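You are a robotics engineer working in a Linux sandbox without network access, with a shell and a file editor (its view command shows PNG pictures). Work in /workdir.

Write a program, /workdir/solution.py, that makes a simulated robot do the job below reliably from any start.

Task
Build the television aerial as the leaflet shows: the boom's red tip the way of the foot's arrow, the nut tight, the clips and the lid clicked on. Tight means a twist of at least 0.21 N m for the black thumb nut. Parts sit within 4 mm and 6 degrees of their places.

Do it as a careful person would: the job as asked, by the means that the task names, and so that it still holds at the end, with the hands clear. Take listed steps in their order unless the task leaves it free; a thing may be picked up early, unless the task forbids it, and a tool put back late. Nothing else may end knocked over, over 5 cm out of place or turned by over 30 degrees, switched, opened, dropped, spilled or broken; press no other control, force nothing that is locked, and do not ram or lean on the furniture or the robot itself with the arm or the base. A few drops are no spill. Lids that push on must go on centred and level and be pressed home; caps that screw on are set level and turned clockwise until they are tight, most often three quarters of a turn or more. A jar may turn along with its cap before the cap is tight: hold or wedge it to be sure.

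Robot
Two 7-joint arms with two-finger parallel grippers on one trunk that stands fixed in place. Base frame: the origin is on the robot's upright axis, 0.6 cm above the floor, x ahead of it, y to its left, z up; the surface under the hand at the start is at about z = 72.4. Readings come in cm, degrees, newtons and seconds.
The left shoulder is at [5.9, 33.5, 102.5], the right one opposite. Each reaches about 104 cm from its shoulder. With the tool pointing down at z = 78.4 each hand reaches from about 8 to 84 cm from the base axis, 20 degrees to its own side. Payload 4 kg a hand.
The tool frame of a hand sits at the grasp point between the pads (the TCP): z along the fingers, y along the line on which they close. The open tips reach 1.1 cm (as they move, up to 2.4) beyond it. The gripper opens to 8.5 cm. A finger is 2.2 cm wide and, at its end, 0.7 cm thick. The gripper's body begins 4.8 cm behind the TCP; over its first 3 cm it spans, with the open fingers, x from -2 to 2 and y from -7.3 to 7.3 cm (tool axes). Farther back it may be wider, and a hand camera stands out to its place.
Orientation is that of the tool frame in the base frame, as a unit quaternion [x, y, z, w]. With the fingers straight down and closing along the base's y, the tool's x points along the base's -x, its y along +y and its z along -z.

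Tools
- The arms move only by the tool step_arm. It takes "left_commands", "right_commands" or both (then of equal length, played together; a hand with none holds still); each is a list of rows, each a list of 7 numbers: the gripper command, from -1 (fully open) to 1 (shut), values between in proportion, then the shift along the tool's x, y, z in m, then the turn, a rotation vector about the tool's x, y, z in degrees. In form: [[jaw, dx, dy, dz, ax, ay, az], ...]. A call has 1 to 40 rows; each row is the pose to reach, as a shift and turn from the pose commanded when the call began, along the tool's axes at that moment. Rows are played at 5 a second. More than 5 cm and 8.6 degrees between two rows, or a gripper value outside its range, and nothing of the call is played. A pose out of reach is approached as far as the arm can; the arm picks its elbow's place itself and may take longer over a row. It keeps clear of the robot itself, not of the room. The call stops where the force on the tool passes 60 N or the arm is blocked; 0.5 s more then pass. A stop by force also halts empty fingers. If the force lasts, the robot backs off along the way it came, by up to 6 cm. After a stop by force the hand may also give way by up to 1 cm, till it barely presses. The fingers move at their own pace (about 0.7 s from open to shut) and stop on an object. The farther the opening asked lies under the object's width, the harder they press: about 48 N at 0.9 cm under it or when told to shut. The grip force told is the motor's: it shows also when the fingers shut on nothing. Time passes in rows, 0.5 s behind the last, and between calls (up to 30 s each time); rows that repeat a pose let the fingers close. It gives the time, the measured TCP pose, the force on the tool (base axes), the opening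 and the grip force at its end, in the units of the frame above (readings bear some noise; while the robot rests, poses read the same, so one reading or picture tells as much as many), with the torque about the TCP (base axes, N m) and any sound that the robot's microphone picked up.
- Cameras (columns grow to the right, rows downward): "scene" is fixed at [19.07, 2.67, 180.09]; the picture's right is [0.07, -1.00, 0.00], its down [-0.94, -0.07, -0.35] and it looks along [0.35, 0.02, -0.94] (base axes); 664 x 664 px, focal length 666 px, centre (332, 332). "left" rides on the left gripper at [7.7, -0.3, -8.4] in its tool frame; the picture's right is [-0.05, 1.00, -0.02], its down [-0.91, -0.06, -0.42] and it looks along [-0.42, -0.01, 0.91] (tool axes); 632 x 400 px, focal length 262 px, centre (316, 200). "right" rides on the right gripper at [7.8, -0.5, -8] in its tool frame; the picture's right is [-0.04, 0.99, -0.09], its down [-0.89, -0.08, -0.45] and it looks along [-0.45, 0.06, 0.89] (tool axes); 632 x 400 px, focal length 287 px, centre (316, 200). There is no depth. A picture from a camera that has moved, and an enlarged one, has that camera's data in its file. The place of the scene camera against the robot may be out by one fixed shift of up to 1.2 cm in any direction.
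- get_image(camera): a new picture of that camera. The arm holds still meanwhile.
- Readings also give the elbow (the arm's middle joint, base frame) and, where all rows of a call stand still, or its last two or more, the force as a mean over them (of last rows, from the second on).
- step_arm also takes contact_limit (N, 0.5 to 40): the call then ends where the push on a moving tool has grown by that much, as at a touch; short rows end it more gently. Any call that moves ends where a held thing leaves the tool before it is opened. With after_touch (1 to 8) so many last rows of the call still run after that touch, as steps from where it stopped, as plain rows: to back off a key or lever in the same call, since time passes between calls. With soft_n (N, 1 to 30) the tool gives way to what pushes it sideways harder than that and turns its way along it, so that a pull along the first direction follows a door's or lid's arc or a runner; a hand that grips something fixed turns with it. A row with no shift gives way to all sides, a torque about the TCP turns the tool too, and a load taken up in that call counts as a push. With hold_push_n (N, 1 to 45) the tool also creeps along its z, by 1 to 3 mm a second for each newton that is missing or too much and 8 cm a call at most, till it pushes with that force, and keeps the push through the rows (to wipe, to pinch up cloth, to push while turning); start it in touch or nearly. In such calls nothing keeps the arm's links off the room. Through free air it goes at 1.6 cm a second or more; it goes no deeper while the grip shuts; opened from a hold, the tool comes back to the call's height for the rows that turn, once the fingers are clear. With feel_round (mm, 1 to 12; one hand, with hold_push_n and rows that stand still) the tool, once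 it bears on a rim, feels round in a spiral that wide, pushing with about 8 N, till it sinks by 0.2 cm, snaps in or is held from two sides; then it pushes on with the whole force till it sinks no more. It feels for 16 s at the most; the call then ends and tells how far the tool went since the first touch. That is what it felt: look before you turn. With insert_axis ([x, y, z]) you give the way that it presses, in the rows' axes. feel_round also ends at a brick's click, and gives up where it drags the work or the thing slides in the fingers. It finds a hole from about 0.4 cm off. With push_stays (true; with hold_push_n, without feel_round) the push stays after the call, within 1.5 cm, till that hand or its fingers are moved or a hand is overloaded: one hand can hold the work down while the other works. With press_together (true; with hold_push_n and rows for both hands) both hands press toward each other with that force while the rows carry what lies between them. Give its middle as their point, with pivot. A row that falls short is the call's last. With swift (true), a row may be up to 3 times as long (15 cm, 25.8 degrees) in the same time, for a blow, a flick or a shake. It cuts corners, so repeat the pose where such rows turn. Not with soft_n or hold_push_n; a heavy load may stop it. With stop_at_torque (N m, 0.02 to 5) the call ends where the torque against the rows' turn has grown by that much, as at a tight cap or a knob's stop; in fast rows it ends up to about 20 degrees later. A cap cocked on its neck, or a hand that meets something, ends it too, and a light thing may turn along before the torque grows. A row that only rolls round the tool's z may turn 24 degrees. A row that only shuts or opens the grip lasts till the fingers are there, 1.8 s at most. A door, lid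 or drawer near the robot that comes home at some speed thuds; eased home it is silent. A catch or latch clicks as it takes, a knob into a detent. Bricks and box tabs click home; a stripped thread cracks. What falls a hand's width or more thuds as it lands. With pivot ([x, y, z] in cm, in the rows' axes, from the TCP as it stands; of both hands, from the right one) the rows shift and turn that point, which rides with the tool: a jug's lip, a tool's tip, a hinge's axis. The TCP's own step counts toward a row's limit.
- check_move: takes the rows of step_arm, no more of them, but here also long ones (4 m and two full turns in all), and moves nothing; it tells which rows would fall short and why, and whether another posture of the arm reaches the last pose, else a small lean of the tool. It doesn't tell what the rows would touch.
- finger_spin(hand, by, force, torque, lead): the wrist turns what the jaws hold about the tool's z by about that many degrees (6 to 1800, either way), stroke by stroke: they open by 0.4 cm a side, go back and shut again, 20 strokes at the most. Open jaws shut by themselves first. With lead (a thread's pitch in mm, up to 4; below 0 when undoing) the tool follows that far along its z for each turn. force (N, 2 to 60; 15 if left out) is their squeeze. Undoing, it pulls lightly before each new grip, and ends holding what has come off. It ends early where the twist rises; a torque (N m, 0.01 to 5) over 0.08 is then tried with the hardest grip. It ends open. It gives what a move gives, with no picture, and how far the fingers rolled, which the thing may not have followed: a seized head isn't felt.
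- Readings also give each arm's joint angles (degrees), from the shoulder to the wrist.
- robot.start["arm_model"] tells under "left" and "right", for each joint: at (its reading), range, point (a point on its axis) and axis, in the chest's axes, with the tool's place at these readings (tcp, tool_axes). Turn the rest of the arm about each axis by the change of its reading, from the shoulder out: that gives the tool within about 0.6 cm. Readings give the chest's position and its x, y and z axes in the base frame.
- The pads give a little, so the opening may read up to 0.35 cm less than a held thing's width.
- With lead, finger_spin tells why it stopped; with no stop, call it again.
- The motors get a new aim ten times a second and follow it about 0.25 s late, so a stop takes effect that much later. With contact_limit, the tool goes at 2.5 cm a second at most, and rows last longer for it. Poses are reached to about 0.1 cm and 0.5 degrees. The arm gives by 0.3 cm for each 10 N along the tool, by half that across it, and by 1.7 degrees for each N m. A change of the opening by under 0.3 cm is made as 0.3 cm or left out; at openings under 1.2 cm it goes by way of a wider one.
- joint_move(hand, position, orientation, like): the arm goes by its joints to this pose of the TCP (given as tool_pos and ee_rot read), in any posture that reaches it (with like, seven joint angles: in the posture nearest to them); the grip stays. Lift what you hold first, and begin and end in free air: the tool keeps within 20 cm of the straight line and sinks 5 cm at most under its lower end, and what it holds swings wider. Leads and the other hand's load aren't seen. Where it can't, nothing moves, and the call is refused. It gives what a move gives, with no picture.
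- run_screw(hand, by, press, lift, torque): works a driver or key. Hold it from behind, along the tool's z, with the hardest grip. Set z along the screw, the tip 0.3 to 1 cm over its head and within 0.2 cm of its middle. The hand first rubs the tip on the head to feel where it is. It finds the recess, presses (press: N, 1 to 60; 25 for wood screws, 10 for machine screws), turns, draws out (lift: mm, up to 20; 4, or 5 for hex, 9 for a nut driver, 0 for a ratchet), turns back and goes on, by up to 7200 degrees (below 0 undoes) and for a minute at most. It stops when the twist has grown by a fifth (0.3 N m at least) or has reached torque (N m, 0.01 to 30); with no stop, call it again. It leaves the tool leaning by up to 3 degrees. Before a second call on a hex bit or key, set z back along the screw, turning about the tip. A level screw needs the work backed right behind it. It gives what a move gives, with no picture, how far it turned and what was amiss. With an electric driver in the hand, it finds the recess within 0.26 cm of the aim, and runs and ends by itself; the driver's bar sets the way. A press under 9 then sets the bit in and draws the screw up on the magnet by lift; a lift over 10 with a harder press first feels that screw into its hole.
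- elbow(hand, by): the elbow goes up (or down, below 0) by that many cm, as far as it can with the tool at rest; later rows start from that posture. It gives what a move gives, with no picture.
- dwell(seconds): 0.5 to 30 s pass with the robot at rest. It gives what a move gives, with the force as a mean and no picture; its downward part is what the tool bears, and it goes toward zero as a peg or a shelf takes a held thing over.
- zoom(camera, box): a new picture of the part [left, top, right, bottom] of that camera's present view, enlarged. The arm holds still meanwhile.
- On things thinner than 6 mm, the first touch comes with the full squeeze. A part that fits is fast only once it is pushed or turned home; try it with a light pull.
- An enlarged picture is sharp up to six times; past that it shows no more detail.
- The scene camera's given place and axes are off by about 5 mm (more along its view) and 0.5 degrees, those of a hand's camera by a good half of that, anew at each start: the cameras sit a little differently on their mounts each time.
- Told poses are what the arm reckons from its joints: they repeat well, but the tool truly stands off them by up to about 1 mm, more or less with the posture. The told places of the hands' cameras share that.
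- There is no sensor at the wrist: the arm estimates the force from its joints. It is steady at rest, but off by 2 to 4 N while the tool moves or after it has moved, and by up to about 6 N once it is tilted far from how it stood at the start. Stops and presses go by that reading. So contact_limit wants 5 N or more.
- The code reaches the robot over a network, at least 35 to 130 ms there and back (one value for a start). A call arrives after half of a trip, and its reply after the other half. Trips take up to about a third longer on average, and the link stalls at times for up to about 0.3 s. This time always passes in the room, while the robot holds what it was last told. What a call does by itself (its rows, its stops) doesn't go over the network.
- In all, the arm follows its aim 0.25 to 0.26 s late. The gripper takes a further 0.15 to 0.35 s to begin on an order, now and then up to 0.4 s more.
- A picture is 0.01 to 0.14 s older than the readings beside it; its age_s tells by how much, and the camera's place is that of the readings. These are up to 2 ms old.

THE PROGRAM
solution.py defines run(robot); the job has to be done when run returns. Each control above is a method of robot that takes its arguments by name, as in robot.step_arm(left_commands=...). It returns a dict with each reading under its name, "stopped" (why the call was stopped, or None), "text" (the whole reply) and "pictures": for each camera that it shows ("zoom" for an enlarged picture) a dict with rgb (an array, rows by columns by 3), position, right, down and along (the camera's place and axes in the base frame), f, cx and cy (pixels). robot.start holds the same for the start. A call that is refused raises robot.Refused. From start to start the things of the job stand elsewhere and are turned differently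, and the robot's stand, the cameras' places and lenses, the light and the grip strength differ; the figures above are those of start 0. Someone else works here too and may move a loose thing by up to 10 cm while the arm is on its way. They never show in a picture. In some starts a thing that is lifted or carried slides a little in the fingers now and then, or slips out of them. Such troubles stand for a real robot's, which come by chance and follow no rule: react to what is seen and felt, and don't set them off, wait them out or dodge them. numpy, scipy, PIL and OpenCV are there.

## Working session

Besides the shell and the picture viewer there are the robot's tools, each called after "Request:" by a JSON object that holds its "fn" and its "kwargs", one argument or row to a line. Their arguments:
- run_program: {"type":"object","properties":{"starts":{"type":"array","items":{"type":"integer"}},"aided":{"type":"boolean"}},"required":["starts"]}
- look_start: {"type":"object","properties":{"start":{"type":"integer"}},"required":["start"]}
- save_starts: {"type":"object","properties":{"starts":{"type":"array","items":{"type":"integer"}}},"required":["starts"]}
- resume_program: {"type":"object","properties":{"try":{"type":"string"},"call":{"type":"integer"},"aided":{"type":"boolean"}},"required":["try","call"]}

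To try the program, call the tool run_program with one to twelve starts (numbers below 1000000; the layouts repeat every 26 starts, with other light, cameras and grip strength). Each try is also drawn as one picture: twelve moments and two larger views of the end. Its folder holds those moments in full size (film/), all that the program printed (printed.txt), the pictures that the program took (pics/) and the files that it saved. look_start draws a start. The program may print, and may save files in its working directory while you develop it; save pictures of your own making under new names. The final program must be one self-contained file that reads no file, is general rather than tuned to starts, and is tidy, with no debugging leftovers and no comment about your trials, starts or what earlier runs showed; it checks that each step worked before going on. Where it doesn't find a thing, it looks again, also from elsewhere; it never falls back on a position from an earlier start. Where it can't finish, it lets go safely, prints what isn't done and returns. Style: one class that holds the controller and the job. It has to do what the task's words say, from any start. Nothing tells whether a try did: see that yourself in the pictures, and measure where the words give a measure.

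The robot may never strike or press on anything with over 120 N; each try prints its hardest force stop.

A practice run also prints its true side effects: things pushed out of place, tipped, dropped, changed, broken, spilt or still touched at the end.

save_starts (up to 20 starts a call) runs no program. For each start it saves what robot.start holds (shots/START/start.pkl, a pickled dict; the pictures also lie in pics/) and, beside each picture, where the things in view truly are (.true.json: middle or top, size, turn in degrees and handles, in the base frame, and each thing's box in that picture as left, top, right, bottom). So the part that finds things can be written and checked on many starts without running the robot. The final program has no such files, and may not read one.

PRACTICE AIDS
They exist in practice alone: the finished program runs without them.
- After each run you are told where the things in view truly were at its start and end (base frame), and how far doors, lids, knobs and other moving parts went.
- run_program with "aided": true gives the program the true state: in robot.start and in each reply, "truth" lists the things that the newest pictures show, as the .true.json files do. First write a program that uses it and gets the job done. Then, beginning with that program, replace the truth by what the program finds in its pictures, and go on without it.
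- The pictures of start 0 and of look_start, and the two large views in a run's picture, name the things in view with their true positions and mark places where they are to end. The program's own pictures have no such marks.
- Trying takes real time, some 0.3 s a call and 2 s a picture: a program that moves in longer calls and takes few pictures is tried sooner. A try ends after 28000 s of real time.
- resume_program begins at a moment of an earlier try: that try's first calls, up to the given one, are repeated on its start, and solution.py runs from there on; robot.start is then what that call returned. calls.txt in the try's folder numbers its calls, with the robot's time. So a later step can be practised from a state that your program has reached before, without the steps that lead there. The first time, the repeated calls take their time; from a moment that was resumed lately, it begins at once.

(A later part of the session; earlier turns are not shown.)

```bash
cd /workdir && cat src/10_geom.py src/15_parts.py src/20_vision.py
```

```text
"""Builds the television aerial of the leaflet with two arms.

The parts are found by fitting solid models to the edges in the hand cameras' pictures.
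Lengths are in cm, angles in degrees, forces in N; a pose is a 4 x 4 matrix in the base frame.
"""
import itertools
from collections import namedtuple
from contextlib import suppress
from functools import lru_cache, partial
from types import SimpleNamespace

import cv2
import numpy as np
from scipy import ndimage
from scipy.spatial.transform import Rotation, Slerp

# ---------------------------------------------------------------- poses

UP = np.array([0.0, 0.0, 1.0])


def unit(v):
    return v / np.maximum(np.linalg.norm(v, axis=-1, keepdims=True), 1e-9)


def wrap(angle):
    return (angle + 180.0) % 360.0 - 180.0


def shift(x=0.0, y=0.0, z=0.0):
    pose = np.eye(4)
    pose[:3, 3] = x, y, z
    return pose


def turn(x=0.0, y=0.0, z=0.0):
    """The pose of a rotation vector."""
    pose = np.eye(4)
    pose[:3, :3] = cv2.Rodrigues(np.radians([x, y, z]))[0]
    return pose


def turn_of(pose):
    return np.degrees(Rotation.from_matrix(pose[:3, :3]).as_rotvec())


def placed(pose, point):
    """The same orientation at another point."""
    return shift(*(point - pose[:3, 3])) @ pose


def carry(pose, points):
    return np.asarray(points, float) @ pose[:3, :3].T + pose[:3, 3]


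def heading(v):
    return np.degrees(np.arctan2(v[1], v[0]))


def tilt(pose):
    return np.degrees(np.arccos(np.clip(pose[2, 2], -1, 1)))


def levelled(pose):
    """The pose with its steepest axis set upright."""
    axis = pose[:3, np.abs(pose[2, :3]).argmax()]
    across = np.cross(axis * np.sign(axis[2]), UP)
    return placed(turn(*unit(across) * np.degrees(np.arcsin(np.linalg.norm(across)))) @ pose, pose[:3, 3])


def apart(a, b):
    return np.linalg.norm(a[:3, 3] - b[:3, 3])


def tool_pose(point, yaw, lean=(0.0, 0.0)):
    """A downward tool: its x has the heading yaw, then the fingers lean toward +x and +y."""
    return shift(*point) @ turn(lean[1], -lean[0]) @ turn(z=yaw) @ turn(x=180)


def yaw_and_lean(pose):
    lean = unit(pose[:2, 2]) * (180.0 - tilt(pose))
    return heading((turn(-lean[1], lean[0]) @ pose)[:3, 0]), lean


inv = np.linalg.inv

# ---------------------------------------------------------------- solid models


def box(x, y, z):
    """A block; each extent is (from, to) or a half width."""
    span = np.array([(-e, e) if np.isscalar(e) else sorted(e) for e in (x, y, z)], float)
    return shift(*span.mean(1)), np.diff(span)[:, 0] / 2, False


def tube(a, b, radius):
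    a, b = np.array(a, float), np.array(b, float)
    axis = unit(b - a)
    pose = shift(*(a + b) / 2) @ turn(z=heading(axis)) @ turn(y=np.degrees(np.arccos(axis[2])))
    return pose, np.array([radius, radius, np.linalg.norm(b - a) / 2]), True


def ring(x, y, z, radius):
    corners = int(np.clip(radius * 26, 10, 36))
    angles = np.linspace(0, 2 * np.pi, corners + 1)
    radius = radius / np.cos(np.pi / corners)
    return [(x + radius * np.cos(a), y + radius * np.sin(a), z) for a in angles]


def in_solids(model, points):
    return (np.reshape(points, (1, -1, 3)) - model.frames[:, None, :3, 3]) @ model.frames[:, :3, :3]


def distance(model, points):
    """Signed distance from the model's surface to each point."""
    local = in_solids(model, points)
    out = np.abs(local) - model.halves[:, None]
    tubes = model.tubes
    out[tubes, :, 0] = np.hypot(local[tubes, :, 0], local[tubes, :, 1]) - model.halves[tubes, :1]
    out[tubes, :, 1] = -1e3
    return (np.linalg.norm(np.maximum(out, 0), axis=2) + np.minimum(out.max(2), 0)).min(0)


def hidden(model, points, eye, grow=-0.02):
    """Which points the model hides from the eye."""
    size = model.halves[:, None] + grow
    start = in_solids(model, points) / size
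    ray = in_solids(model, eye) / size - start + 1e-9
    low, high = (-1 - start) / ray, (1 - start) / ray
    near = np.maximum(np.minimum(low, high).max(2), 0)
    far = np.minimum(np.maximum(low, high).min(2), 1)
    start, ray = start[..., :2], ray[..., :2]
    closest = np.clip(-(start * ray).sum(2) / (ray * ray).sum(2), near, far)
    within = np.linalg.norm(start + closest[..., None] * ray, axis=2) < 1
    return ((near < far) & (within | ~model.tubes[:, None])).any(0)


def make_model(solids, lines=(), scale=1.0, pitch=0.3):
    """Solids, with points along their edges, their outlines and the lines drawn on them."""
    frames = np.reshape([solid[0] for solid in solids], (-1, 4, 4))
    halves = np.reshape([solid[1] for solid in solids], (-1, 3))
    model = SimpleNamespace(frames=frames, halves=halves, tubes=np.array([solid[2] for solid in solids], bool))
    rows = []

    def sample(a, b, radius=0.0):
        length = np.linalg.norm(b - a)
        count = max(1, round(length / (pitch * max(1.0, length / 3) ** 0.6)))
        points = a + np.outer((np.arange(count) + 0.5) / count, b - a)
        return np.c_[points, np.tile([*unit(b - a), radius], (count, 1))]

    lines = [np.array(line, float) for line in lines]
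    for pose, half, is_tube in solids:
        if is_tube:
            ends = carry(pose, [-half[2] * UP, half[2] * UP])
            rows += [sample(*ends, half[0]), sample(*ends, -half[0])]
            for z in (-half[2], half[2]):
                rim = ring(0, 0, z, half[0])
                if distance(model, carry(pose, np.multiply(rim, [0.7, 0.7, 1.03]))).min() > 0:
                    lines.append(carry(pose, rim))
            continue
        for axis, u, v in itertools.product(range(3), (-1, 1), (-1, 1)):
            edge = sample(*carry(pose, half * np.roll([[-1, u, v], [1, u, v]], axis, 1)))
            probes = np.roll([[0, -u, v], [0, u, v], [0, u, -v]], axis, 1) @ pose[:3, :3].T
            filled = sum(distance(model, edge[:, :3] + 0.01 * p) < 0 for p in probes)
            rows.append(edge[filled % 2 == 0])
    rows += [sample(a, b) for line in lines for a, b in zip(line, line[1:])]
    rows = np.vstack(rows)
    model.points, model.tangents, model.radii = rows[:, :3] * scale, rows[:, 3:6], rows[:, 6] * scale
    frames[:, :3, 3] *= scale
    halves *= scale
    return model


def joined(things, frame):
    """One model of several placed ones, in the given frame."""
    models, poses = [thing.model for thing in things], [inv(frame) @ thing.pose for thing in things]
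    return SimpleNamespace(
        frames=np.vstack([pose @ model.frames for model, pose in zip(models, poses)]),
        points=np.vstack([carry(pose, model.points) for model, pose in zip(models, poses)]),
        tangents=np.vstack([model.tangents @ pose[:3, :3].T for model, pose in zip(models, poses)]),
        **{name: np.concatenate([vars(model)[name] for model in models]) for name in ("halves", "tubes", "radii")})


def middle_of(model):
    return (model.points.min(0) + model.points.max(0)) / 2


def body(model, pose):
    return SimpleNamespace(model=model, pose=pose)


def clearance(bodies, others, far=3.0):
    """Least distance, up to far, between two groups of placed models; below zero where they overlap."""
    least = far
    for pair in itertools.product(bodies, others):
        for solid, probe in (pair, pair[::-1]):
            points = carry(inv(solid.pose) @ probe.pose, probe.model.points)
            low, high = solid.model.points.min(0), solid.model.points.max(0)
            near = np.maximum(low - points, points - high).max(1) < max(least, 0) + 1.5
            if near.any():
                least = min(least, (distance(solid.model, points[near]) - thickness(probe.model)[near]).min())
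    return least


def thickness(model):
    """Wires are probed by their axes, stout cylinders by their rims."""
    return np.where(np.abs(model.radii) < 0.5, np.abs(model.radii), 0.0)


# ---------------------------------------------------------------- the kit, at its nominal size
# Each part's frame has its origin on the underside, x along the boom and z up.

ROD_LENGTH = {"reflector": 24.0, "blue": 14.0, "yellow": 12.5, "orange": 11.0}
RIBS = {"dipole": (-12.8,), "reflector": (-18.5,), "blue": (-7.6, -3.4), "yellow": (4.4, 8.8),
        "orange": (13.2, 17.6)}
PRESS_HEIGHT = {"dipole": 1.93, "lid": 1.35}
SIDES = (-1, 1)


@lru_cache(maxsize=None)
def part_model(kind, scale):
    solids = [box(0.79, (side * 0.82, side * 1.18), (0, 1.0)) for side in SIDES]
    lines = []
    if kind in ROD_LENGTH:
        solids += [box(0.79, 1.18, (1.0, 2.98))]
        solids += [tube((0, side * 1.18, 2.35), (0, side * ROD_LENGTH[kind] / 2, 2.35), 0.34) for side in SIDES]
    elif kind == "dipole":
        solids += [box(0.79, 1.18, (1.0, 1.7)), box(2.0, 2.3, (1.7, 1.93))]
        bend = [(1.2 * np.cos(a), 9.0 + 1.2 * np.sin(a)) for a in np.linspace(0, np.pi, 5)]
        for side in SIDES:
            wire = [(x, side * y, 2.5) for x, y in [(1.2, 2.3), *bend, (-1.2, 2.3)]]
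            solids += [tube(a, b, 0.29) for a, b in zip(wire, wire[1:])]
            solids += [box((side * 1.77, side * 2.0), 2.3, (1.93, 3.3)),
                       box(1.77, (side * 2.07, side * 2.3), (1.93, 3.3))]
    elif kind == "foot":
        solids = [box(8.44, 5.44, (0, 1.2)), tube((0, 0, 1.2), (0, 0, 5.0), 1.2), box(1.59, 1.21, (5.0, 5.5)),
                  tube((0, 0, 5.5), (0, 0, 7.75), 0.31)]
        for side in SIDES:
            solids += [box(1.59, (side * 0.95, side * 1.21), (5.5, 6.4)),
                       box(1.59, (side * 0.79, side * 0.95), (5.5, 6.1))]
        lines = [[(4.33, 1.1, 1.2), (7.03, 0, 1.2), (4.33, -1.1, 1.2), (4.33, 1.1, 1.2)], ring(0, 0, 8.1, 0.21)]
    elif kind == "boom":
        solids = [box((-20.0, 19.4), 0.74, (0, 1.5)), box((19.4, 20.6), 0.78, (-0.03, 1.53))]
        lines = [ring(0, 0, z, 0.36) for z in (0, 1.5)]
        for x in itertools.chain(*RIBS.values()):
            solids += [box((x - 0.21, x + 0.21), 0.61, (1.5, 1.6))]
            lines += [[(x, -0.61, 1.9), (x, 0.61, 1.9)]]
    elif kind == "nut":
        solids = [tube((0, 0, 0.6), (0, 0, 1.8), 1.4), tube((0, 0, 0), (0, 0, 0.6), 0.85)]
        lines = [ring(0, 0, z, 0.31) for z in (0, 1.8)]
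    elif kind == "lid":
        solids = [box(2.27, 2.57, (0, 1.35))]
    else:
        solids = [box(1.58, 1.88, (0, 0.16)), box(0.62, 0.7, (0.16, 1.48))]
        lines = [ring(1.1 * u, 1.4 * v, 0.16, 0.28) for u in SIDES for v in SIDES]
        lines += [[(-0.62, y + side * 0.05, 1.56), (0.62, y + side * 0.05, 1.56)]
                  for y in (-0.35, 0, 0.35) for side in SIDES]
    return make_model(solids, lines, scale)


def tip_reach(opening):
    """How far the fingertips stand out beyond the TCP."""
    return np.sqrt(5.63 ** 2 - (opening / 2 - 0.6) ** 2) - 3.19


@lru_cache(maxsize=None)
def pad_model(opening):
    """Those edges of the finger pads that the hand's camera sees."""
    tip, lines = tip_reach(opening), []
    root, corner = tip - 3.75, tip - 0.45
    for side in SIDES:
        inner, lining, outer = (side * (opening / 2 + depth) for depth in (0, 0.15, 0.657))
        lines += [[(1.1, lining, corner), (1.1, lining, root), (1.1, outer, root), (1.1, outer, corner)],
                  [(0.97, inner, tip - 0.173), (0.97, outer, tip - 0.173)],
                  [(0.6, inner, tip), (-0.6, inner, tip)], [(-1.1, inner, corner), (-1.1, inner, root)]]
    return make_model([], lines, pitch=0.1)


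@lru_cache(maxsize=None)
def hand_model(opening, whole=True):
    """The gripper; whole, also its camera and the wrist."""
    half, tip = opening / 2, tip_reach(opening)
    solids = [box(1.95, 6.3 + half / 4, (-9.5, -4.8)), box(3.8, 4.3, (-16, -7.5))]
    for side in SIDES:
        solids += [box(1.1, (side * half, side * (half + 0.7)), (tip - 3.75, tip)),
                   box(0.75, (side * half, side * (half + 1.35)), (tip - 3.75, tip - 0.65)),
                   box(1.95, (side * half, side * (half + 3.3)), (-4.8, tip - 3.75))]
    if whole:
        solids += [box((3.8, 11.0), 2.5, (-13, -7.3)), box((3.8, 7.2), 4.6, (-17.5, -13)),
                   box((-6.5, -3.8), 2.0, (-13.5, -9)), box(4.0, 4.0, (-26, -16)), box(5.0, 5.0, (-36, -26))]
    return make_model(solids, pitch=0.5)


# ---------------------------------------------------------------- fitting models to pictures

PROFILE_STEP = 0.02


def make_view(picture, hand, camera, screens):
    """A picture with its camera's pose and the placed models that may stand in the way."""
    tone = np.log(picture["rgb"].astype(np.float32) + 25.0)
    return SimpleNamespace(tone=cv2.GaussianBlur(tone, (0, 0), 0.8), camera=camera, eye=camera[:3, 3],
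                           f=picture["f"], centre=np.array([picture["cx"], picture["cy"]]) - 0.5,
                           hand=hand, screens=screens, coarse=None)


def screened(view, bodies):
    return SimpleNamespace(**{**vars(view), "screens": view.screens + list(bodies)})


def project(view, points):
    local = (points - view.eye) @ view.camera[:3, :3]
    return view.centre + view.f * local[..., :2] / np.maximum(local[..., 2:], 0.1)


def in_sight(view, points):
    pixels = project(view, points)
    seen = ((pixels > 3) & (pixels < np.array(view.tone.shape[1::-1]) - 4)).all(1)
    for screen in view.screens:
        back = inv(screen.pose)
        seen[seen] = ~hidden(screen.model, carry(back, points[seen]), carry(back, view.eye), 0.0)
    return seen


def tone_at(view, points):
    return cv2.remap(view.tone, project(view, points).astype(np.float32), None, cv2.INTER_LINEAR,
                     borderMode=cv2.BORDER_REPLICATE)


def outline(model, pose, view):
    """The model's edge points that the view shows, with their tangents and normals."""
    eye = carry(inv(pose), view.eye)
    across = np.cross(model.tangents, unit(eye - model.points))
    normals = unit(across)
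    points = model.points + normals * model.radii[:, None]
    seen = (np.linalg.norm(across, axis=1) > 0.3) & ~hidden(model, points, eye)
    points = carry(pose, points)
    seen[seen] = in_sight(view, points[seen])
    return points[seen], model.tangents[seen] @ pose[:3, :3].T, normals[seen] @ pose[:3, :3].T


def edge_profiles(view, points, tangents, normals, reach):
    """For each point, how much like a sharp edge (0 to 1) the picture is along its normal."""
    pixel = np.linalg.norm(points - view.eye, axis=1).mean() / view.f
    steps = round(reach / PROFILE_STEP)
    line = points[:, None] + normals[:, None] * (np.arange(-steps, steps + 1) * PROFILE_STEP)[:, None]
    tone = np.mean([tone_at(view, line + t * tangents[:, None]) for t in (-0.1, -0.03, 0.03, 0.1)], 0)
    width = max(pixel / PROFILE_STEP, 1.2)
    slope = np.linalg.norm(ndimage.gaussian_filter1d(tone, 0.7 * width, axis=1, order=1), axis=2) * width
    around = ndimage.gaussian_filter1d(slope, 2.5 * width, axis=1)
    return np.maximum(slope - around, 0) / (0.5 * slope + 0.008)


def fit(pairs, pose, slack, swing, pivot=(0, 0, 0), ray=(0, 0, 0), stretch=0.0, axes=np.eye(3)):
    """Moves a model onto the edges of the pictures.

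    pairs are (model, view); slack (cm) and swing (degrees, about the pivot) tell for each of the axes
    how far the pose may be off, ray is a further doubt along one line and stretch the doubt in size.
    Gives the pose, the change of size and a score: the share of the edges that were found.
    """
    chance = np.random.default_rng(0)
    doubt = np.diag(np.r_[np.ones(3) * slack, np.radians(np.ones(3) * swing), stretch + 1e-5] ** 2)
    for block in (doubt[:3, :3], doubt[3:6, 3:6]):
        block[:] = axes @ block @ axes.T
    doubt[:3, :3] += np.outer(ray, ray)
    stiffness, moved = inv(doubt), np.zeros(7)
    for reach, blurs in ((1.2, (0.14, 0.1, 0.07)), (0.6, (0.07, 0.05)), (0.4, ()), (0.4, ())):
        centre, sized = carry(pose, pivot), pose @ np.diag([*np.ones(3) + moved[6], 1])
        profiles, effects = [], []
        for model, view in pairs:
            points, tangents, normals = outline(model, sized, view)
            if len(points) > 5:
                profiles.append(edge_profiles(view, points, tangents, normals, reach))
                effects.append(np.c_[normals, np.cross(points - centre, normals),
                                     ((points - pose[:3, 3]) * normals).sum(1)])
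        if not profiles:
            return SimpleNamespace(pose=pose, growth=1.0, score=0.0, count=0)
        profiles, effects = np.vstack(profiles), np.vstack(effects)
        offsets = np.linspace(-reach, reach, profiles.shape[1])
        step, spread = np.zeros(7), doubt * (1.0 if reach > 1 else 0.15)
        for blur in blurs:
            soft = ndimage.gaussian_filter1d(ndimage.maximum_filter1d(
                profiles, 1 + 2 * round(blur / PROFILE_STEP / 2), axis=1), blur / PROFILE_STEP / 2, axis=1)
            soft[:, [0, -1]] = 0
            for _ in range(2):
                tries = np.vstack([step, chance.multivariate_normal(step, spread, 500)])
                cells = np.clip((tries @ effects.T + reach) / PROFILE_STEP + 0.5, 0, len(offsets) - 1)
                merit = soft[np.arange(len(soft)), cells.astype(int)].mean(1)
                merit -= 0.002 * ((tries + moved) @ stiffness * (tries + moved)).sum(1)
                best = tries[np.argsort(-merit)[:30]]
                step = best[0]
                spread = 0.6 * (best - step).T @ (best - step) / len(best) + 0.03 * spread
        for window in (0.06, 0.05, 0.04, 0.04, 0.04, 0.04):
            miss = offsets - (effects @ step)[:, None]
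            pull = profiles ** 2 * np.exp(-0.5 * (miss / window) ** 2)
            weights = pull.max(1) / 0.08 ** 2
            wanted = (pull * miss).sum(1) / (pull.sum(1) + 1e-9)
            step = step + np.linalg.solve(effects.T * weights @ effects + stiffness,
                                          effects.T @ (weights * wanted) - stiffness @ (moved + step))
        moved += step
        pose = shift(*(centre + step[:3])) @ turn(*np.degrees(step[3:6])) @ shift(*-centre) @ pose
    score = np.minimum(np.sqrt(pull.max(1)) / 0.6, 1).sum() / (len(pull) + 15)
    return SimpleNamespace(pose=pose, growth=1 + moved[6], score=score, count=len(pull))
```

```bash
cd /workdir && cat src/25_find.py src/30_plan.py
```

```text
# ---------------------------------------------------------------- finding things in wide pictures

RED, ORANGE, YELLOW, BLUE = (1, -1.8, 0.8), (1, -1, 0), (0.3, 0.7, -1), (-0.3, -0.7, 1)
GREEN, LIGHT, DARK, GREY = (-0.5, 1, -0.5), (0.4, 0.3, 0.3), (-0.4, -0.3, -0.3), None
HUE = np.float32([[1, -1, 0], [0, 1, -1], [0.12, 0.12, 0.12]]).T
BOARD_THICKNESS, MAT_THICKNESS, MAT_DEPTH = 0.8, 0.5, 24.0
UPRIGHT = turn()

# The turns (about x, y) with which a part can come to rest other than upright.
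TUMBLES = {"foot": [], "boom": [(90, 0), (180, 0), (-90, 0)], "nut": [(0, 90), (0, 180)],
           "dipole": [(0, 55), (0, 90), (0, 180)], "lid": [(0, 90), (90, 0), (0, 180)],
           "balun": [(0, 124), (130, 0), (0, 180)], **dict.fromkeys(ROD_LENGTH, [(0, 90), (0, 180)])}

# The patch that gives a part away: its colour, its least width, its reach, and its place on the part.
PATCHES = {"foot": (RED, 1.0, 2.2, (5.2, 0, 1.2)), "boom": (RED, 0.6, 1.8, (20.0, 0, 1.1)),
           "yellow": (YELLOW, 1.0, 2.6, (0, 0, 1.9)), "orange": (ORANGE, 1.0, 2.6, (0, 0, 1.9)),
           "blue": (BLUE, 1.0, 2.6, (0, 0, 1.9)), "dipole": (LIGHT, 2.0, 4.0, (0, 0, 2.5)),
           "lid": (GREY, 2.0, 4.0, (0, 0, 0.9)), "reflector": (GREY, 0.9, 2.4, (0, 0, 1.9)),
           "nut": (GREY, 1.4, 2.2, (0, 0, 1.1)), "balun": (GREEN, 0.3, 4.0, (0, 0, 0.2))}


def on_level(view, pixels, z):
    """Where the rays of the pixels meet the height z."""
    rays = np.c_[(pixels - view.centre) / view.f, np.ones(len(pixels))] @ view.camera[:3, :3].T
    return view.eye + rays * (z - view.eye[2]) / np.minimum(rays[:, 2:], -0.05)


def disc(width):
    return cv2.getStructuringElement(cv2.MORPH_ELLIPSE, (int(width) | 1,) * 2)


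def find_board(views, level):
    """The green board: the pose of its top's middle (y along its length) and its half sizes."""
    step = 0.25
    grid = np.stack(np.meshgrid(np.arange(30, 100, step), np.arange(-70, 75, step), level), -1)[:, :, 0]
    votes = np.zeros(grid.shape[:2])
    for hand in {view.hand for view in views}:
        own = [view for view in views if view.hand == hand]
        seen = np.array([in_sight(view, grid.reshape(-1, 3)).reshape(votes.shape) for view in own])
        hues = np.array([cv2.medianBlur(tone_at(view, grid), 3) @ HUE[:, :2] for view in own])
        greenness = np.minimum(-hues[seen][:, 0], hues[seen][:, 1])
        green = np.median(hues[seen][greenness > np.percentile(greenness, 70)], 0)
        votes += (np.where(np.linalg.norm(hues - green, axis=3) < 0.1, 1.1, -1) * seen).sum(0)
    green = cv2.morphologyEx((votes > 0).astype(np.uint8), cv2.MORPH_OPEN, disc(5))
    labels, _ = ndimage.label(cv2.morphologyEx(green, cv2.MORPH_CLOSE, disc(15)))
    points = grid[labels == 1 + np.bincount(labels.ravel(), minlength=2)[1:].argmax()]
    spans = {yaw: np.percentile(carry(turn(z=-yaw), points), (0.2, 99.8), axis=0) for yaw in np.arange(-30, 30, 0.25)}
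    yaw = min(spans, key=lambda yaw: np.ptp(spans[yaw], axis=0)[:2].prod())
    return SimpleNamespace(pose=turn(z=yaw) @ shift(*spans[yaw].mean(0)), half=np.ptp(spans[yaw], axis=0)[:2] / 2 + 0.1)


def find_border(views, board, side, beyond, colour):
    """At which of the distances beyond one end of the board the table's look changes most toward the colour."""
    grid = np.stack(np.meshgrid(np.arange(-30, -2, 0.5), side * (board.half[1] + beyond), -1.0), -1)[:, :, 0]
    points = carry(board.pose, grid)
    change = sum(ndimage.gaussian_filter1d(tone_at(view, points) @ np.float32(colour), 3, axis=0, order=1)
                 * in_sight(view, points.reshape(-1, 3)).reshape(grid.shape[:2]) for view in views)
    return side * (board.half[1] + np.median(beyond[change.argmax(0)]))


def find_room(views, board):
    """What the hands keep out of: the wall on the right, the leaflet behind, the valves past the mat's left end."""
    wall = find_border(views, board, -1, np.arange(9, 25, 0.2), DARK)
    mat = find_border(views, board, 1, np.arange(0.5, 9, 0.1), ORANGE)
    leaflet, leaflet_size, _ = box((0, 10), 29, (0, 29))
    solids = [box(100, (wall - 20, wall), (-5, 100)),
              (shift(board.half[0] + 2, 0, -1.3) @ turn(y=17) @ leaflet, leaflet_size, False),
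              box(10.2, (mat, 90), (-5, 0.5)), box((-10.2, -6), (mat + 0.3, 90), (-5, 7.3)),
              box((-6, 0), (mat + 1.3, 90), (-5, 7.3)), box((0, 5), (mat + 1.3, 90), (-5, 10.6)),
              box((5, 10.2), (mat + 0.3, 90), (-5, 10.6)), box((-11, 50), (mat + 12, 90), (-5, 13))]
    return body(make_model(solids, pitch=2.0), board.pose)


def ground_level(board, point):
    """The board's top over the board, the mat's elsewhere."""
    inside = (np.abs(carry(inv(board.pose), point)[:2]) < board.half).all()
    return board.pose[2, 3] - (0.0 if inside else BOARD_THICKNESS)


def in_work_area(board, point):
    x, y, _ = carry(inv(board.pose), point)
    return -MAT_DEPTH - board.half[0] < x < board.half[0] + 8 and -14 - board.half[1] < y < board.half[1] + 6


def coarse(view, level):
    """The view at a millimetre a pixel, with a map of its edges for each of twelve directions."""
    if view.coarse is None:
        factor = min(1.0, (view.eye[2] - level) / view.f / 0.1)
        tone = cv2.resize(view.tone, None, fx=factor, fy=factor, interpolation=cv2.INTER_AREA)
        down, right = np.gradient(tone, axis=(0, 1))
        slopes = [np.linalg.norm(np.float32(np.cos(a)) * down - np.float32(np.sin(a)) * right, axis=2)
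                  for a in np.arange(12) * np.pi / 12]
        edges = [np.maximum(slopes[k] - 1.5 * slopes[k - 6] - 0.003, 0) for k in range(12)]
        edges = [cv2.GaussianBlur(cv2.dilate(edge / (edge + 0.025), disc(3)), (0, 0), 1.0) for edge in edges]
        view.coarse = SimpleNamespace(**{**vars(view), "tone": tone, "edges": np.array(edges), "f": view.f * factor,
                                         "centre": (view.centre + 0.5) * factor - 0.5})
    return view.coarse


def patches(view, kind, level):
    """Spots that have the colour and size of the part's patch, as (strength, pixel)."""
    colour, least, reach, _ = PATCHES[kind]
    per_cm = view.f / (view.eye[2] - level) / 2
    tone = cv2.medianBlur(((view.tone - 3.15) * 100).astype(np.uint8), int(3.6 * least * per_cm) | 1)
    tone = tone[::2, ::2] / np.float32(100)
    around = np.array([tone - np.roll(tone, np.rint(reach * per_cm * np.r_[np.cos(a), np.sin(a)]).astype(int), (0, 1))
                       for a in np.arange(16) * np.pi / 8])
    contrast = np.linalg.norm(around @ HUE, axis=3) if colour is GREY else around @ np.float32(colour)
    relief = np.sort(contrast, axis=0)[2:6].mean(0)
    if colour is GREY:
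        relief *= np.clip(1.5 - np.linalg.norm(tone @ HUE[:, :2], axis=2) / 0.2, 0, 1) * (around.mean((0, 3)) < 0.3)
    relief = cv2.GaussianBlur(np.maximum(relief, 0), (0, 0), reach * per_cm / 4)
    peaks = np.argwhere((relief == ndimage.maximum_filter(relief, int(2 * per_cm))) & (relief > 0.015))
    return [(relief[row, column], 2 * np.array([[column, row]])) for row, column in peaks]


def guesses(view, kind, scale, pixel, board, tumbled, height):
    """The likeliest poses of a part whose patch is at the pixel, as (match, pose)."""
    model, anchor = part_model(kind, scale), np.multiply(PATCHES[kind][3], scale)
    level = ground_level(board, on_level(view, pixel, board.pose[2, 3] + 1 + height)[0]) + height
    step = min(10.0, np.degrees(0.35 / np.linalg.norm(model.points - anchor, axis=1).max()))
    nudges = np.array(list(itertools.product(range(-10, 11, 2), repeat=2)))
    found = []
    for rest, period in resting_ways(kind, tumbled):
        rise = carry(rest, anchor)[2] - carry(rest, model.points)[:, 2].min()
        spot, tried = on_level(view, pixel, level + rise)[0], []
        for yaw in np.arange(0, period, step):
            pose = shift(*spot) @ turn(z=yaw) @ rest @ shift(*-anchor)
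            points, tangents, _ = outline(model, pose, view)
            at = project(view, points)
            way = np.rint(heading((project(view, points + 0.1 * tangents) - at).T) / 15).astype(int) % 12
            at = np.clip(np.rint(at).astype(int) + nudges[:, None], 0, np.array(view.tone.shape[1::-1]) - 1)
            match = view.edges[way, at[..., 1], at[..., 0]].sum(1) / (len(way) + 0.1 * len(model.points))
            moved = on_level(view, pixel + nudges[match.argmax()], spot[2])[0] - spot
            tried.append((match.max(), shift(*moved) @ pose))
        matches = np.array([match for match, _ in tried])
        peaks = matches == ndimage.maximum_filter1d(matches, int(60 / step), mode="wrap")
        found += itertools.compress(tried, peaks)
    return sorted(found, key=lambda guess: -guess[0])


def resting_ways(kind, tumbled):
    """The ways in which a part may lie, each with the turn after which it looks the same again."""
    period = {"foot": 360, "boom": 360, "nut": 1}.get(kind, 180)
    turns = [(0, 0)] + TUMBLES[kind] * (tumbled or kind in ROD_LENGTH)
    return [(turn(x, y), period if (x + y) % 180 == 0 else 360) for x, y in turns]


def has_colour(views, kind, point):
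    """Whether the views show the colour of this kind of rod's clip at the point."""
    tones = [tone_at(view, point[None, None])[0, 0] for view in views if in_sight(view, point[None])[0]]
    if kind not in ROD_LENGTH or not tones:
        return True
    red, yellow, _ = np.median(tones, 0) @ HUE
    warmth = red + yellow
    return {"orange": warmth > 0.45 and red > 0.35 * yellow, "yellow": warmth > 0.45 and red < 0.47 * yellow,
            "blue": warmth < -0.22, "reflector": -0.3 < warmth < 0.45}[kind]


def leads(views, kind, scale, board, known=(), near=None, tumbled=False, height=0.0):
    """Rough sightings of a part as (guesses, view): the clear ones first, then the best of the rest."""
    level, spots = board.pose[2, 3] + height, []
    for view in views:
        small = coarse(view, level)
        for strength, pixel in patches(small, kind, level):
            ray = np.vstack([on_level(small, pixel, level + z) for z in np.arange(-1, 8.5, 0.25)])
            spot = ray[8]
            if (in_work_area(board, spot) and in_sight(view, spot[None])[0]
                    and all(distance(thing.model, carry(inv(thing.pose), ray)).min() > -0.4 for thing in known)):
                away = 0 if near is None else np.linalg.norm(spot - near)
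                spots.append((strength / (1 + away / 10), spot, small, pixel))
    tried, faint = [], []
    for _, spot, small, pixel in sorted(spots, key=lambda spot: -spot[0]):
        if len(tried) < 40 and sum(np.linalg.norm(spot - other) < 2 for other in tried) < 3:
            tried.append(spot)
            likely = guesses(small, kind, scale, pixel, board, tumbled, height)
            if likely[0][0] > 0.6:
                yield likely, small
            else:
                faint.append((likely, small))
    yield from sorted(faint, key=lambda lead: -lead[0][0][0])[:5]


def tilt_doubt(kind, angle):
    """The foot and the boom lie flat; the small parts may be propped up on something."""
    return (0.3, 0.3, 2) if kind in ("foot", "boom") else (angle, angle, 2)


def measure_foot(views, level):
    """Finds the foot when neither the kit's size nor the board's height is known: its pose and scale, or None."""
    everywhere = SimpleNamespace(pose=shift(z=level), half=np.array([200.0, 200.0]))
    best, best_score = None, 0.6
    for likely, small in leads(views, "foot", 1.0, everywhere):
        own = [view for view in views if view.hand == small.hand]
        first = fit([(part_model("foot", 1.0), view) for view in own if view.eye is small.eye], likely[0][1], 0.4,
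                    (0.1, 0.1, 2), ray=2.5 * unit(likely[0][1][:3, 3] - small.eye)).pose
        for scale in (0.92, 0.96, 1.0, 1.04, 1.08):
            found = fit([(part_model("foot", scale), view) for view in own],
                        placed(first, small.eye + scale * (first[:3, 3] - small.eye)), 0.15, (0.1, 0.1, 1),
                        ray=0.8 * unit(first[:3, 3] - small.eye), stretch=0.02)
            if found.score > best_score:
                best, best_score = SimpleNamespace(pose=found.pose, scale=scale * found.growth), found.score
        if best_score > 0.75:
            break
    return best


def search(views, kind, scale, board, known=(), mirages=(), near=None, tumbled=False, height=0.0):
    """The best fit of a part to the views that is neither a known part nor a mirage, or None.

    near is where it was last, and height how far above the table it may lie. A part that has tumbled
    may lie on any face, and also on the foot or the boom.
    """
    model, anchor = part_model(kind, scale), np.multiply(PATCHES[kind][3], scale)
    best, best_merit = None, 1.08
    others = [part for part in known if not (tumbled and part.kind in ("foot", "boom"))]
    for likely, small in leads(views, kind, scale, board, others, near, tumbled, height):
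        for match, pose in likely[:4]:
            if match < 0.8 * likely[0][0]:
                break
            own = [view for view in views if view.hand == small.hand]
            found = fit([(model, view) for view in own], pose, 0.25, tilt_doubt(kind, 6), anchor,
                        0.8 * unit(carry(pose, anchor) - small.eye))
            if (match + found.score > best_merit and has_colour(own, kind, carry(found.pose, anchor))
                    and clearance([body(model, found.pose)], [*known, *mirages]) > -0.45):
                best, best_merit = found, match + found.score
        if best_merit > 1.3:
            break
    return best


# ---------------------------------------------------------------- reach, paths and grips

SIDE_OF = {"left": 1, "right": -1}
OTHER = {"left": "right", "right": "left"}
WIDE_OPEN = 8.5


def arm_of(start, hand):
    """An arm's joint axes as they stand at the start, its shoulder and the lengths of its links."""
    told, chest = start["arm_model"][hand], shift(*start["chest position"])
    chest[:3, :3] = np.transpose(start["chest axes"])
    tool = shift(*told["tcp"])
    tool[:3, :3] = Rotation.from_matrix(np.transpose(told["tool_axes"])).as_matrix()
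    points, tool = carry(chest, told["point"]), chest @ tool
    upper, fore, wrist = np.linalg.norm(np.diff([*points[1::2], tool[:3, 3]], axis=0), axis=1)
    return SimpleNamespace(points=points, axes=unit(told["axis"] @ chest[:3, :3].T), angles=np.array(told["at"]),
                           limits=np.transpose(told["range"]) + [[4], [-4]], tool=tool, shoulder=points[1],
                           upper=upper, fore=fore, wrist=wrist, side=SIDE_OF[hand])


def stance(arm, angles):
    """Where the arm's joints and its tool are at these joint angles."""
    moved, points, axes = np.eye(4), [], []
    for point, axis, angle in zip(arm.points, arm.axes, angles - arm.angles):
        moved = moved @ shift(*point) @ turn(*axis * angle) @ shift(*-point)
        points.append(carry(moved, point))
        axes.append(moved[:3, :3] @ axis)
    return SimpleNamespace(points=np.array(points), axes=np.array(axes), tool=moved @ arm.tool)


def joint_angles(arm, tool, like):
    """The joint angles near the given ones that put the tool at the pose; the upper arm's roll is kept."""
    angles, free = np.array(like, float), [0, 1, 3, 4, 5, 6]
    for _ in range(40):
        now = stance(arm, angles)
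        miss = np.r_[(tool - now.tool)[:3, 3], 0.5 * turn_of(tool @ inv(now.tool))]
        if np.linalg.norm(miss) < 0.01:
            break
        effects = np.c_[np.radians(np.cross(now.axes, now.tool[:3, 3] - now.points)), 0.5 * now.axes][free]
        step = np.linalg.solve(effects @ effects.T + 1e-4 * np.eye(6), effects @ miss)
        angles[free] += step / max(1.0, np.abs(step).max() / 15)
    return np.clip(angles, *arm.limits)


def elbow_up(arm, tool):
    """The joint angles that put the tool at the pose with the elbow up."""
    stand = posture(arm, tool)
    return joint_angles(arm, tool, [stand.inboard, 35, 0, 90, arm.side * stand.roll, stand.bend, -arm.side * stand.twist])


def posture(arm, tools):
    """How the arm stands, elbow up, at each of the tool poses: the forearm's roll, the wrist's bend and its twist."""
    x, z = tools[..., :3, 0], tools[..., :3, 2]
    out = tools[..., :3, 3] - arm.wrist * z - arm.shoulder
    reach = np.linalg.norm(out, axis=-1, keepdims=True)
    along = np.minimum((reach ** 2 + arm.upper ** 2 - arm.fore ** 2) / (2 * reach), arm.upper)
    elbow = unit(out) * along + unit(UP - out * out[..., 2:] / reach ** 2) * np.sqrt(arm.upper ** 2 - along ** 2)
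    fore, hinge = unit(out - elbow), unit(np.cross(UP, out))
    return SimpleNamespace(out=out, reach=reach[..., 0], inboard=-arm.side * heading(out.T),
                           roll=heading([(np.cross(hinge, fore) * z).sum(-1), (hinge * z).sum(-1)]),
                           bend=np.degrees(np.arccos(np.clip((fore * z).sum(-1), -1, 1))),
                           twist=heading([(fore * x).sum(-1), (np.cross(x, fore) * z).sum(-1)]))


def effort(arm, tools, most_lean=42.0):
    """What each of the tool poses costs the arm; infinite where it is out of reach."""
    stand = posture(arm, tools)
    lean = np.degrees(np.arccos(np.clip(-tools[..., 2, 2], -1, 1)))
    cost = ((lean / 25) ** 2 + (stand.twist / 140) ** 4 + (stand.inboard / 60) ** 2
            + np.maximum(stand.reach - 62, 0) / 10 + np.maximum(22 - stand.bend, 0) / 15)
    possible = ((lean < most_lean) & (np.abs(stand.twist) < 160) & (np.abs(stand.roll) < 125) & (stand.bend > 12)
                & (stand.bend < 108) & (stand.reach > 27) & (stand.reach < arm.upper + arm.fore - 1.5)
                & (stand.inboard < 72))
    return np.where(possible, cost, np.inf)


def feasible(costs):
    """The indices of the finite costs, the least first."""
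    return np.argsort(costs)[:np.isfinite(costs).sum()]


def raised(arm, angles, height):
    """The joint angles with the tool taken up to that height, and drawn in where the arm is too short for it."""
    tool = stance(arm, angles).tool
    if tool[2, 3] > height - 0.2:
        return angles
    tool[2, 3] = height
    stand = posture(arm, tool)
    excess = max(stand.reach - (arm.upper + arm.fore - 0.6), 0)
    return joint_angles(arm, shift(*-excess * unit(stand.out)) @ tool, angles)


def joint_path(arm, start, end):
    """The tool's poses while all joints turn evenly from one set of angles to another."""
    count = 2 + int(max(apart(stance(arm, start).tool, stance(arm, end).tool) / 1.5, np.abs(end - start).max() / 5))
    return [stance(arm, angles).tool for angles in np.linspace(start, end, count)[1:]]


def sweep(arm, start, goal):
    """Poses along the straight line, the wrist turning the way round that its range allows."""
    (yaw, lean), (last_yaw, last_lean) = yaw_and_lean(start), yaw_and_lean(goal)
    twist = posture(arm, goal).twist - posture(arm, start).twist
    swing = twist + wrap(last_yaw - yaw - twist)
    count = 2 + int(max(apart(start, goal) / 2, abs(swing) / 6, np.linalg.norm(last_lean - lean) / 6))
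    return [tool_pose(start[:3, 3] + u * (goal - start)[:3, 3], yaw + u * swing, lean + u * (last_lean - lean))
            for u in np.linspace(0, 1, count)]


def paced(path, stride):
    """One pose a row along the path, easing in and out."""
    path = np.array(path)
    turns = Rotation.from_matrix(path[:, :3, :3])
    rows = np.maximum(np.linalg.norm(np.diff(path[:, :3, 3], axis=0), axis=1) / stride,
                      np.degrees((turns[1:] * turns[:-1].inv()).magnitude()) / 8.0)
    marks = np.r_[0, np.cumsum(rows + 1e-6)]
    speeds = np.r_[0.4, np.ones(int(marks[-1] + 0.2)), 0.6, 0.3] if marks[-1] > 1 else np.ones(1)
    at = np.minimum(np.cumsum(speeds) / speeds.sum(), 1) * marks[-1]
    poses = np.tile(np.eye(4), (len(at), 1, 1))
    poses[:, :3, :3] = Slerp(marks, turns)(at).as_matrix()
    poses[:, :3, 3] = np.transpose([np.interp(at, marks, path[:, axis, 3]) for axis in range(3)])
    return poses


@lru_cache(maxsize=None)
def grips(kind, scale):
    """The ways to hold a part: tool poses in its frame, each with the width between the pads and a cost."""
    found = []

    def add(point, facing, width, depths, cost=0.0, pitches=range(-180, 180, 10), flips=(0, 180)):
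        for pitch, flip, (rank, depth) in itertools.product(pitches, flips, enumerate(depths)):
            pose = (shift(*np.multiply(point, scale)) @ facing @ turn(x=180) @ turn(y=pitch) @ turn(z=flip)
                    @ shift(z=depth * scale - tip_reach(width * scale)))
            found.append((pose, width * scale, cost + 0.35 * rank ** 2))

    crosswise, steep = turn(z=90), range(-40, 41, 10)
    if kind in ROD_LENGTH:
        add((0, 0, 2.35), crosswise, 1.58, (0.6, 0.3, 0.1), 0.0, steep)
        add((0, 0, 0.7), UPRIGHT, 2.36, (0.55, 0.3), 1.5, range(70, 291, 10))
        for out, side, roll in itertools.product((2.7, 3.5, 4.4, 5.3, 6.2, 8.5, 11.0), SIDES, range(0, 360, 9)):
            if out < ROD_LENGTH[kind] / 2 - 0.7:
                add((0, side * out, 2.35), turn(y=roll) @ crosswise, 0.76, (0.8, 0.5, 0.35), 0.3 * out,
                    range(-36, 37, 12))
    elif kind == "dipole":
        add((0, 0, 2.5), crosswise, 4.0, (0.8, 0.4))
        for y in (-5.5, -3.8, 3.8, 5.5):
            add((0, y, 2.5), crosswise, 3.0, (0.9,), 0.6 * abs(y))
            for side, roll in itertools.product(SIDES, range(45, 136, 9)):
                add((1.2 * side, y, 2.5), turn(y=side * roll) @ crosswise, 0.64, (0.7,), 0.8 * abs(y), steep)
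    elif kind == "foot":
        add((0, 0, 5.3), UPRIGHT, 2.42, (2.6, 1.8, 1.0), 0.0, steep)
    elif kind == "boom":
        for x, flip, roll in itertools.product((-5.5, -3.4, 3.4, 5.5), (0, 180), range(0, 360, 90)):
            hole_unseen = (x > 0) == (flip == 0)
            add((x, 0, 0.75), turn(x=roll), 1.49, (0.4, 0.1), 0.4 * abs(x) + 2.0 * hole_unseen, steep, [flip])
    elif kind == "nut":
        for yaw in range(0, 180, 15):
            add((0, 0, 1.2), turn(z=yaw), 2.8, (0.65, 0.4))
    elif kind == "lid":
        add((0, 0, 0.9), crosswise, 4.56, (0.5, 0.25))
        add((0, 0, 0.9), UPRIGHT, 5.16, (0.5, 0.25), 0.3)
    else:
        add((0, 0, 1.1), UPRIGHT, 1.4, (0.4, 0.25))
        add((0, 0, 1.1), crosswise, 1.3, (0.4, 0.25), 1.0)
        for facing, width in ((UPRIGHT, 3.76), (crosswise, 3.16)):
            add((0, 0, 0.08), facing, width, (0.5, 0.3), 0.0, range(90, 271, 10))
    poses, widths, costs = (np.array(column) for column in zip(*found))
    return SimpleNamespace(poses=poses, widths=widths, costs=costs)


def meetings(giving, taking, side, points):
    """Poses for a part at which two hands with these grips face each other, the giver on the given side."""
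    y = side * unit(taking[:3, 2] - giving[:3, 2])
    x = unit(np.cross(giving[:3, 2] + taking[:3, 2] + 0.001 * giving[:3, 0], y))
    frame = shift(*taking[:3, 3])
    frame[:3, :3] = np.c_[x, y, np.cross(x, y)]
    turns = [turn(z=yaw) @ turn(y=roll) @ inv(frame) for yaw in (0, -25, 25) for roll in range(0, 360, 30)]
    return np.concatenate([shift(*point) @ turns for point in points])


def alike(kind):
    """The turns after which a part fits its seat just the same."""
    return [turn(z=yaw) for yaw in range(0, 360, {"foot": 360, "boom": 360, "nut": 30}.get(kind, 180))]


def misfit(kind, pose, seat):
    """How far a part is from its seat: the shift in the seat's axes, and the angle."""
    off = inv(seat) @ pose
    angle = tilt(off) if kind == "nut" else min(np.linalg.norm(turn_of(off @ same)) for same in alike(kind))
    return off[:3, 3], angle
```

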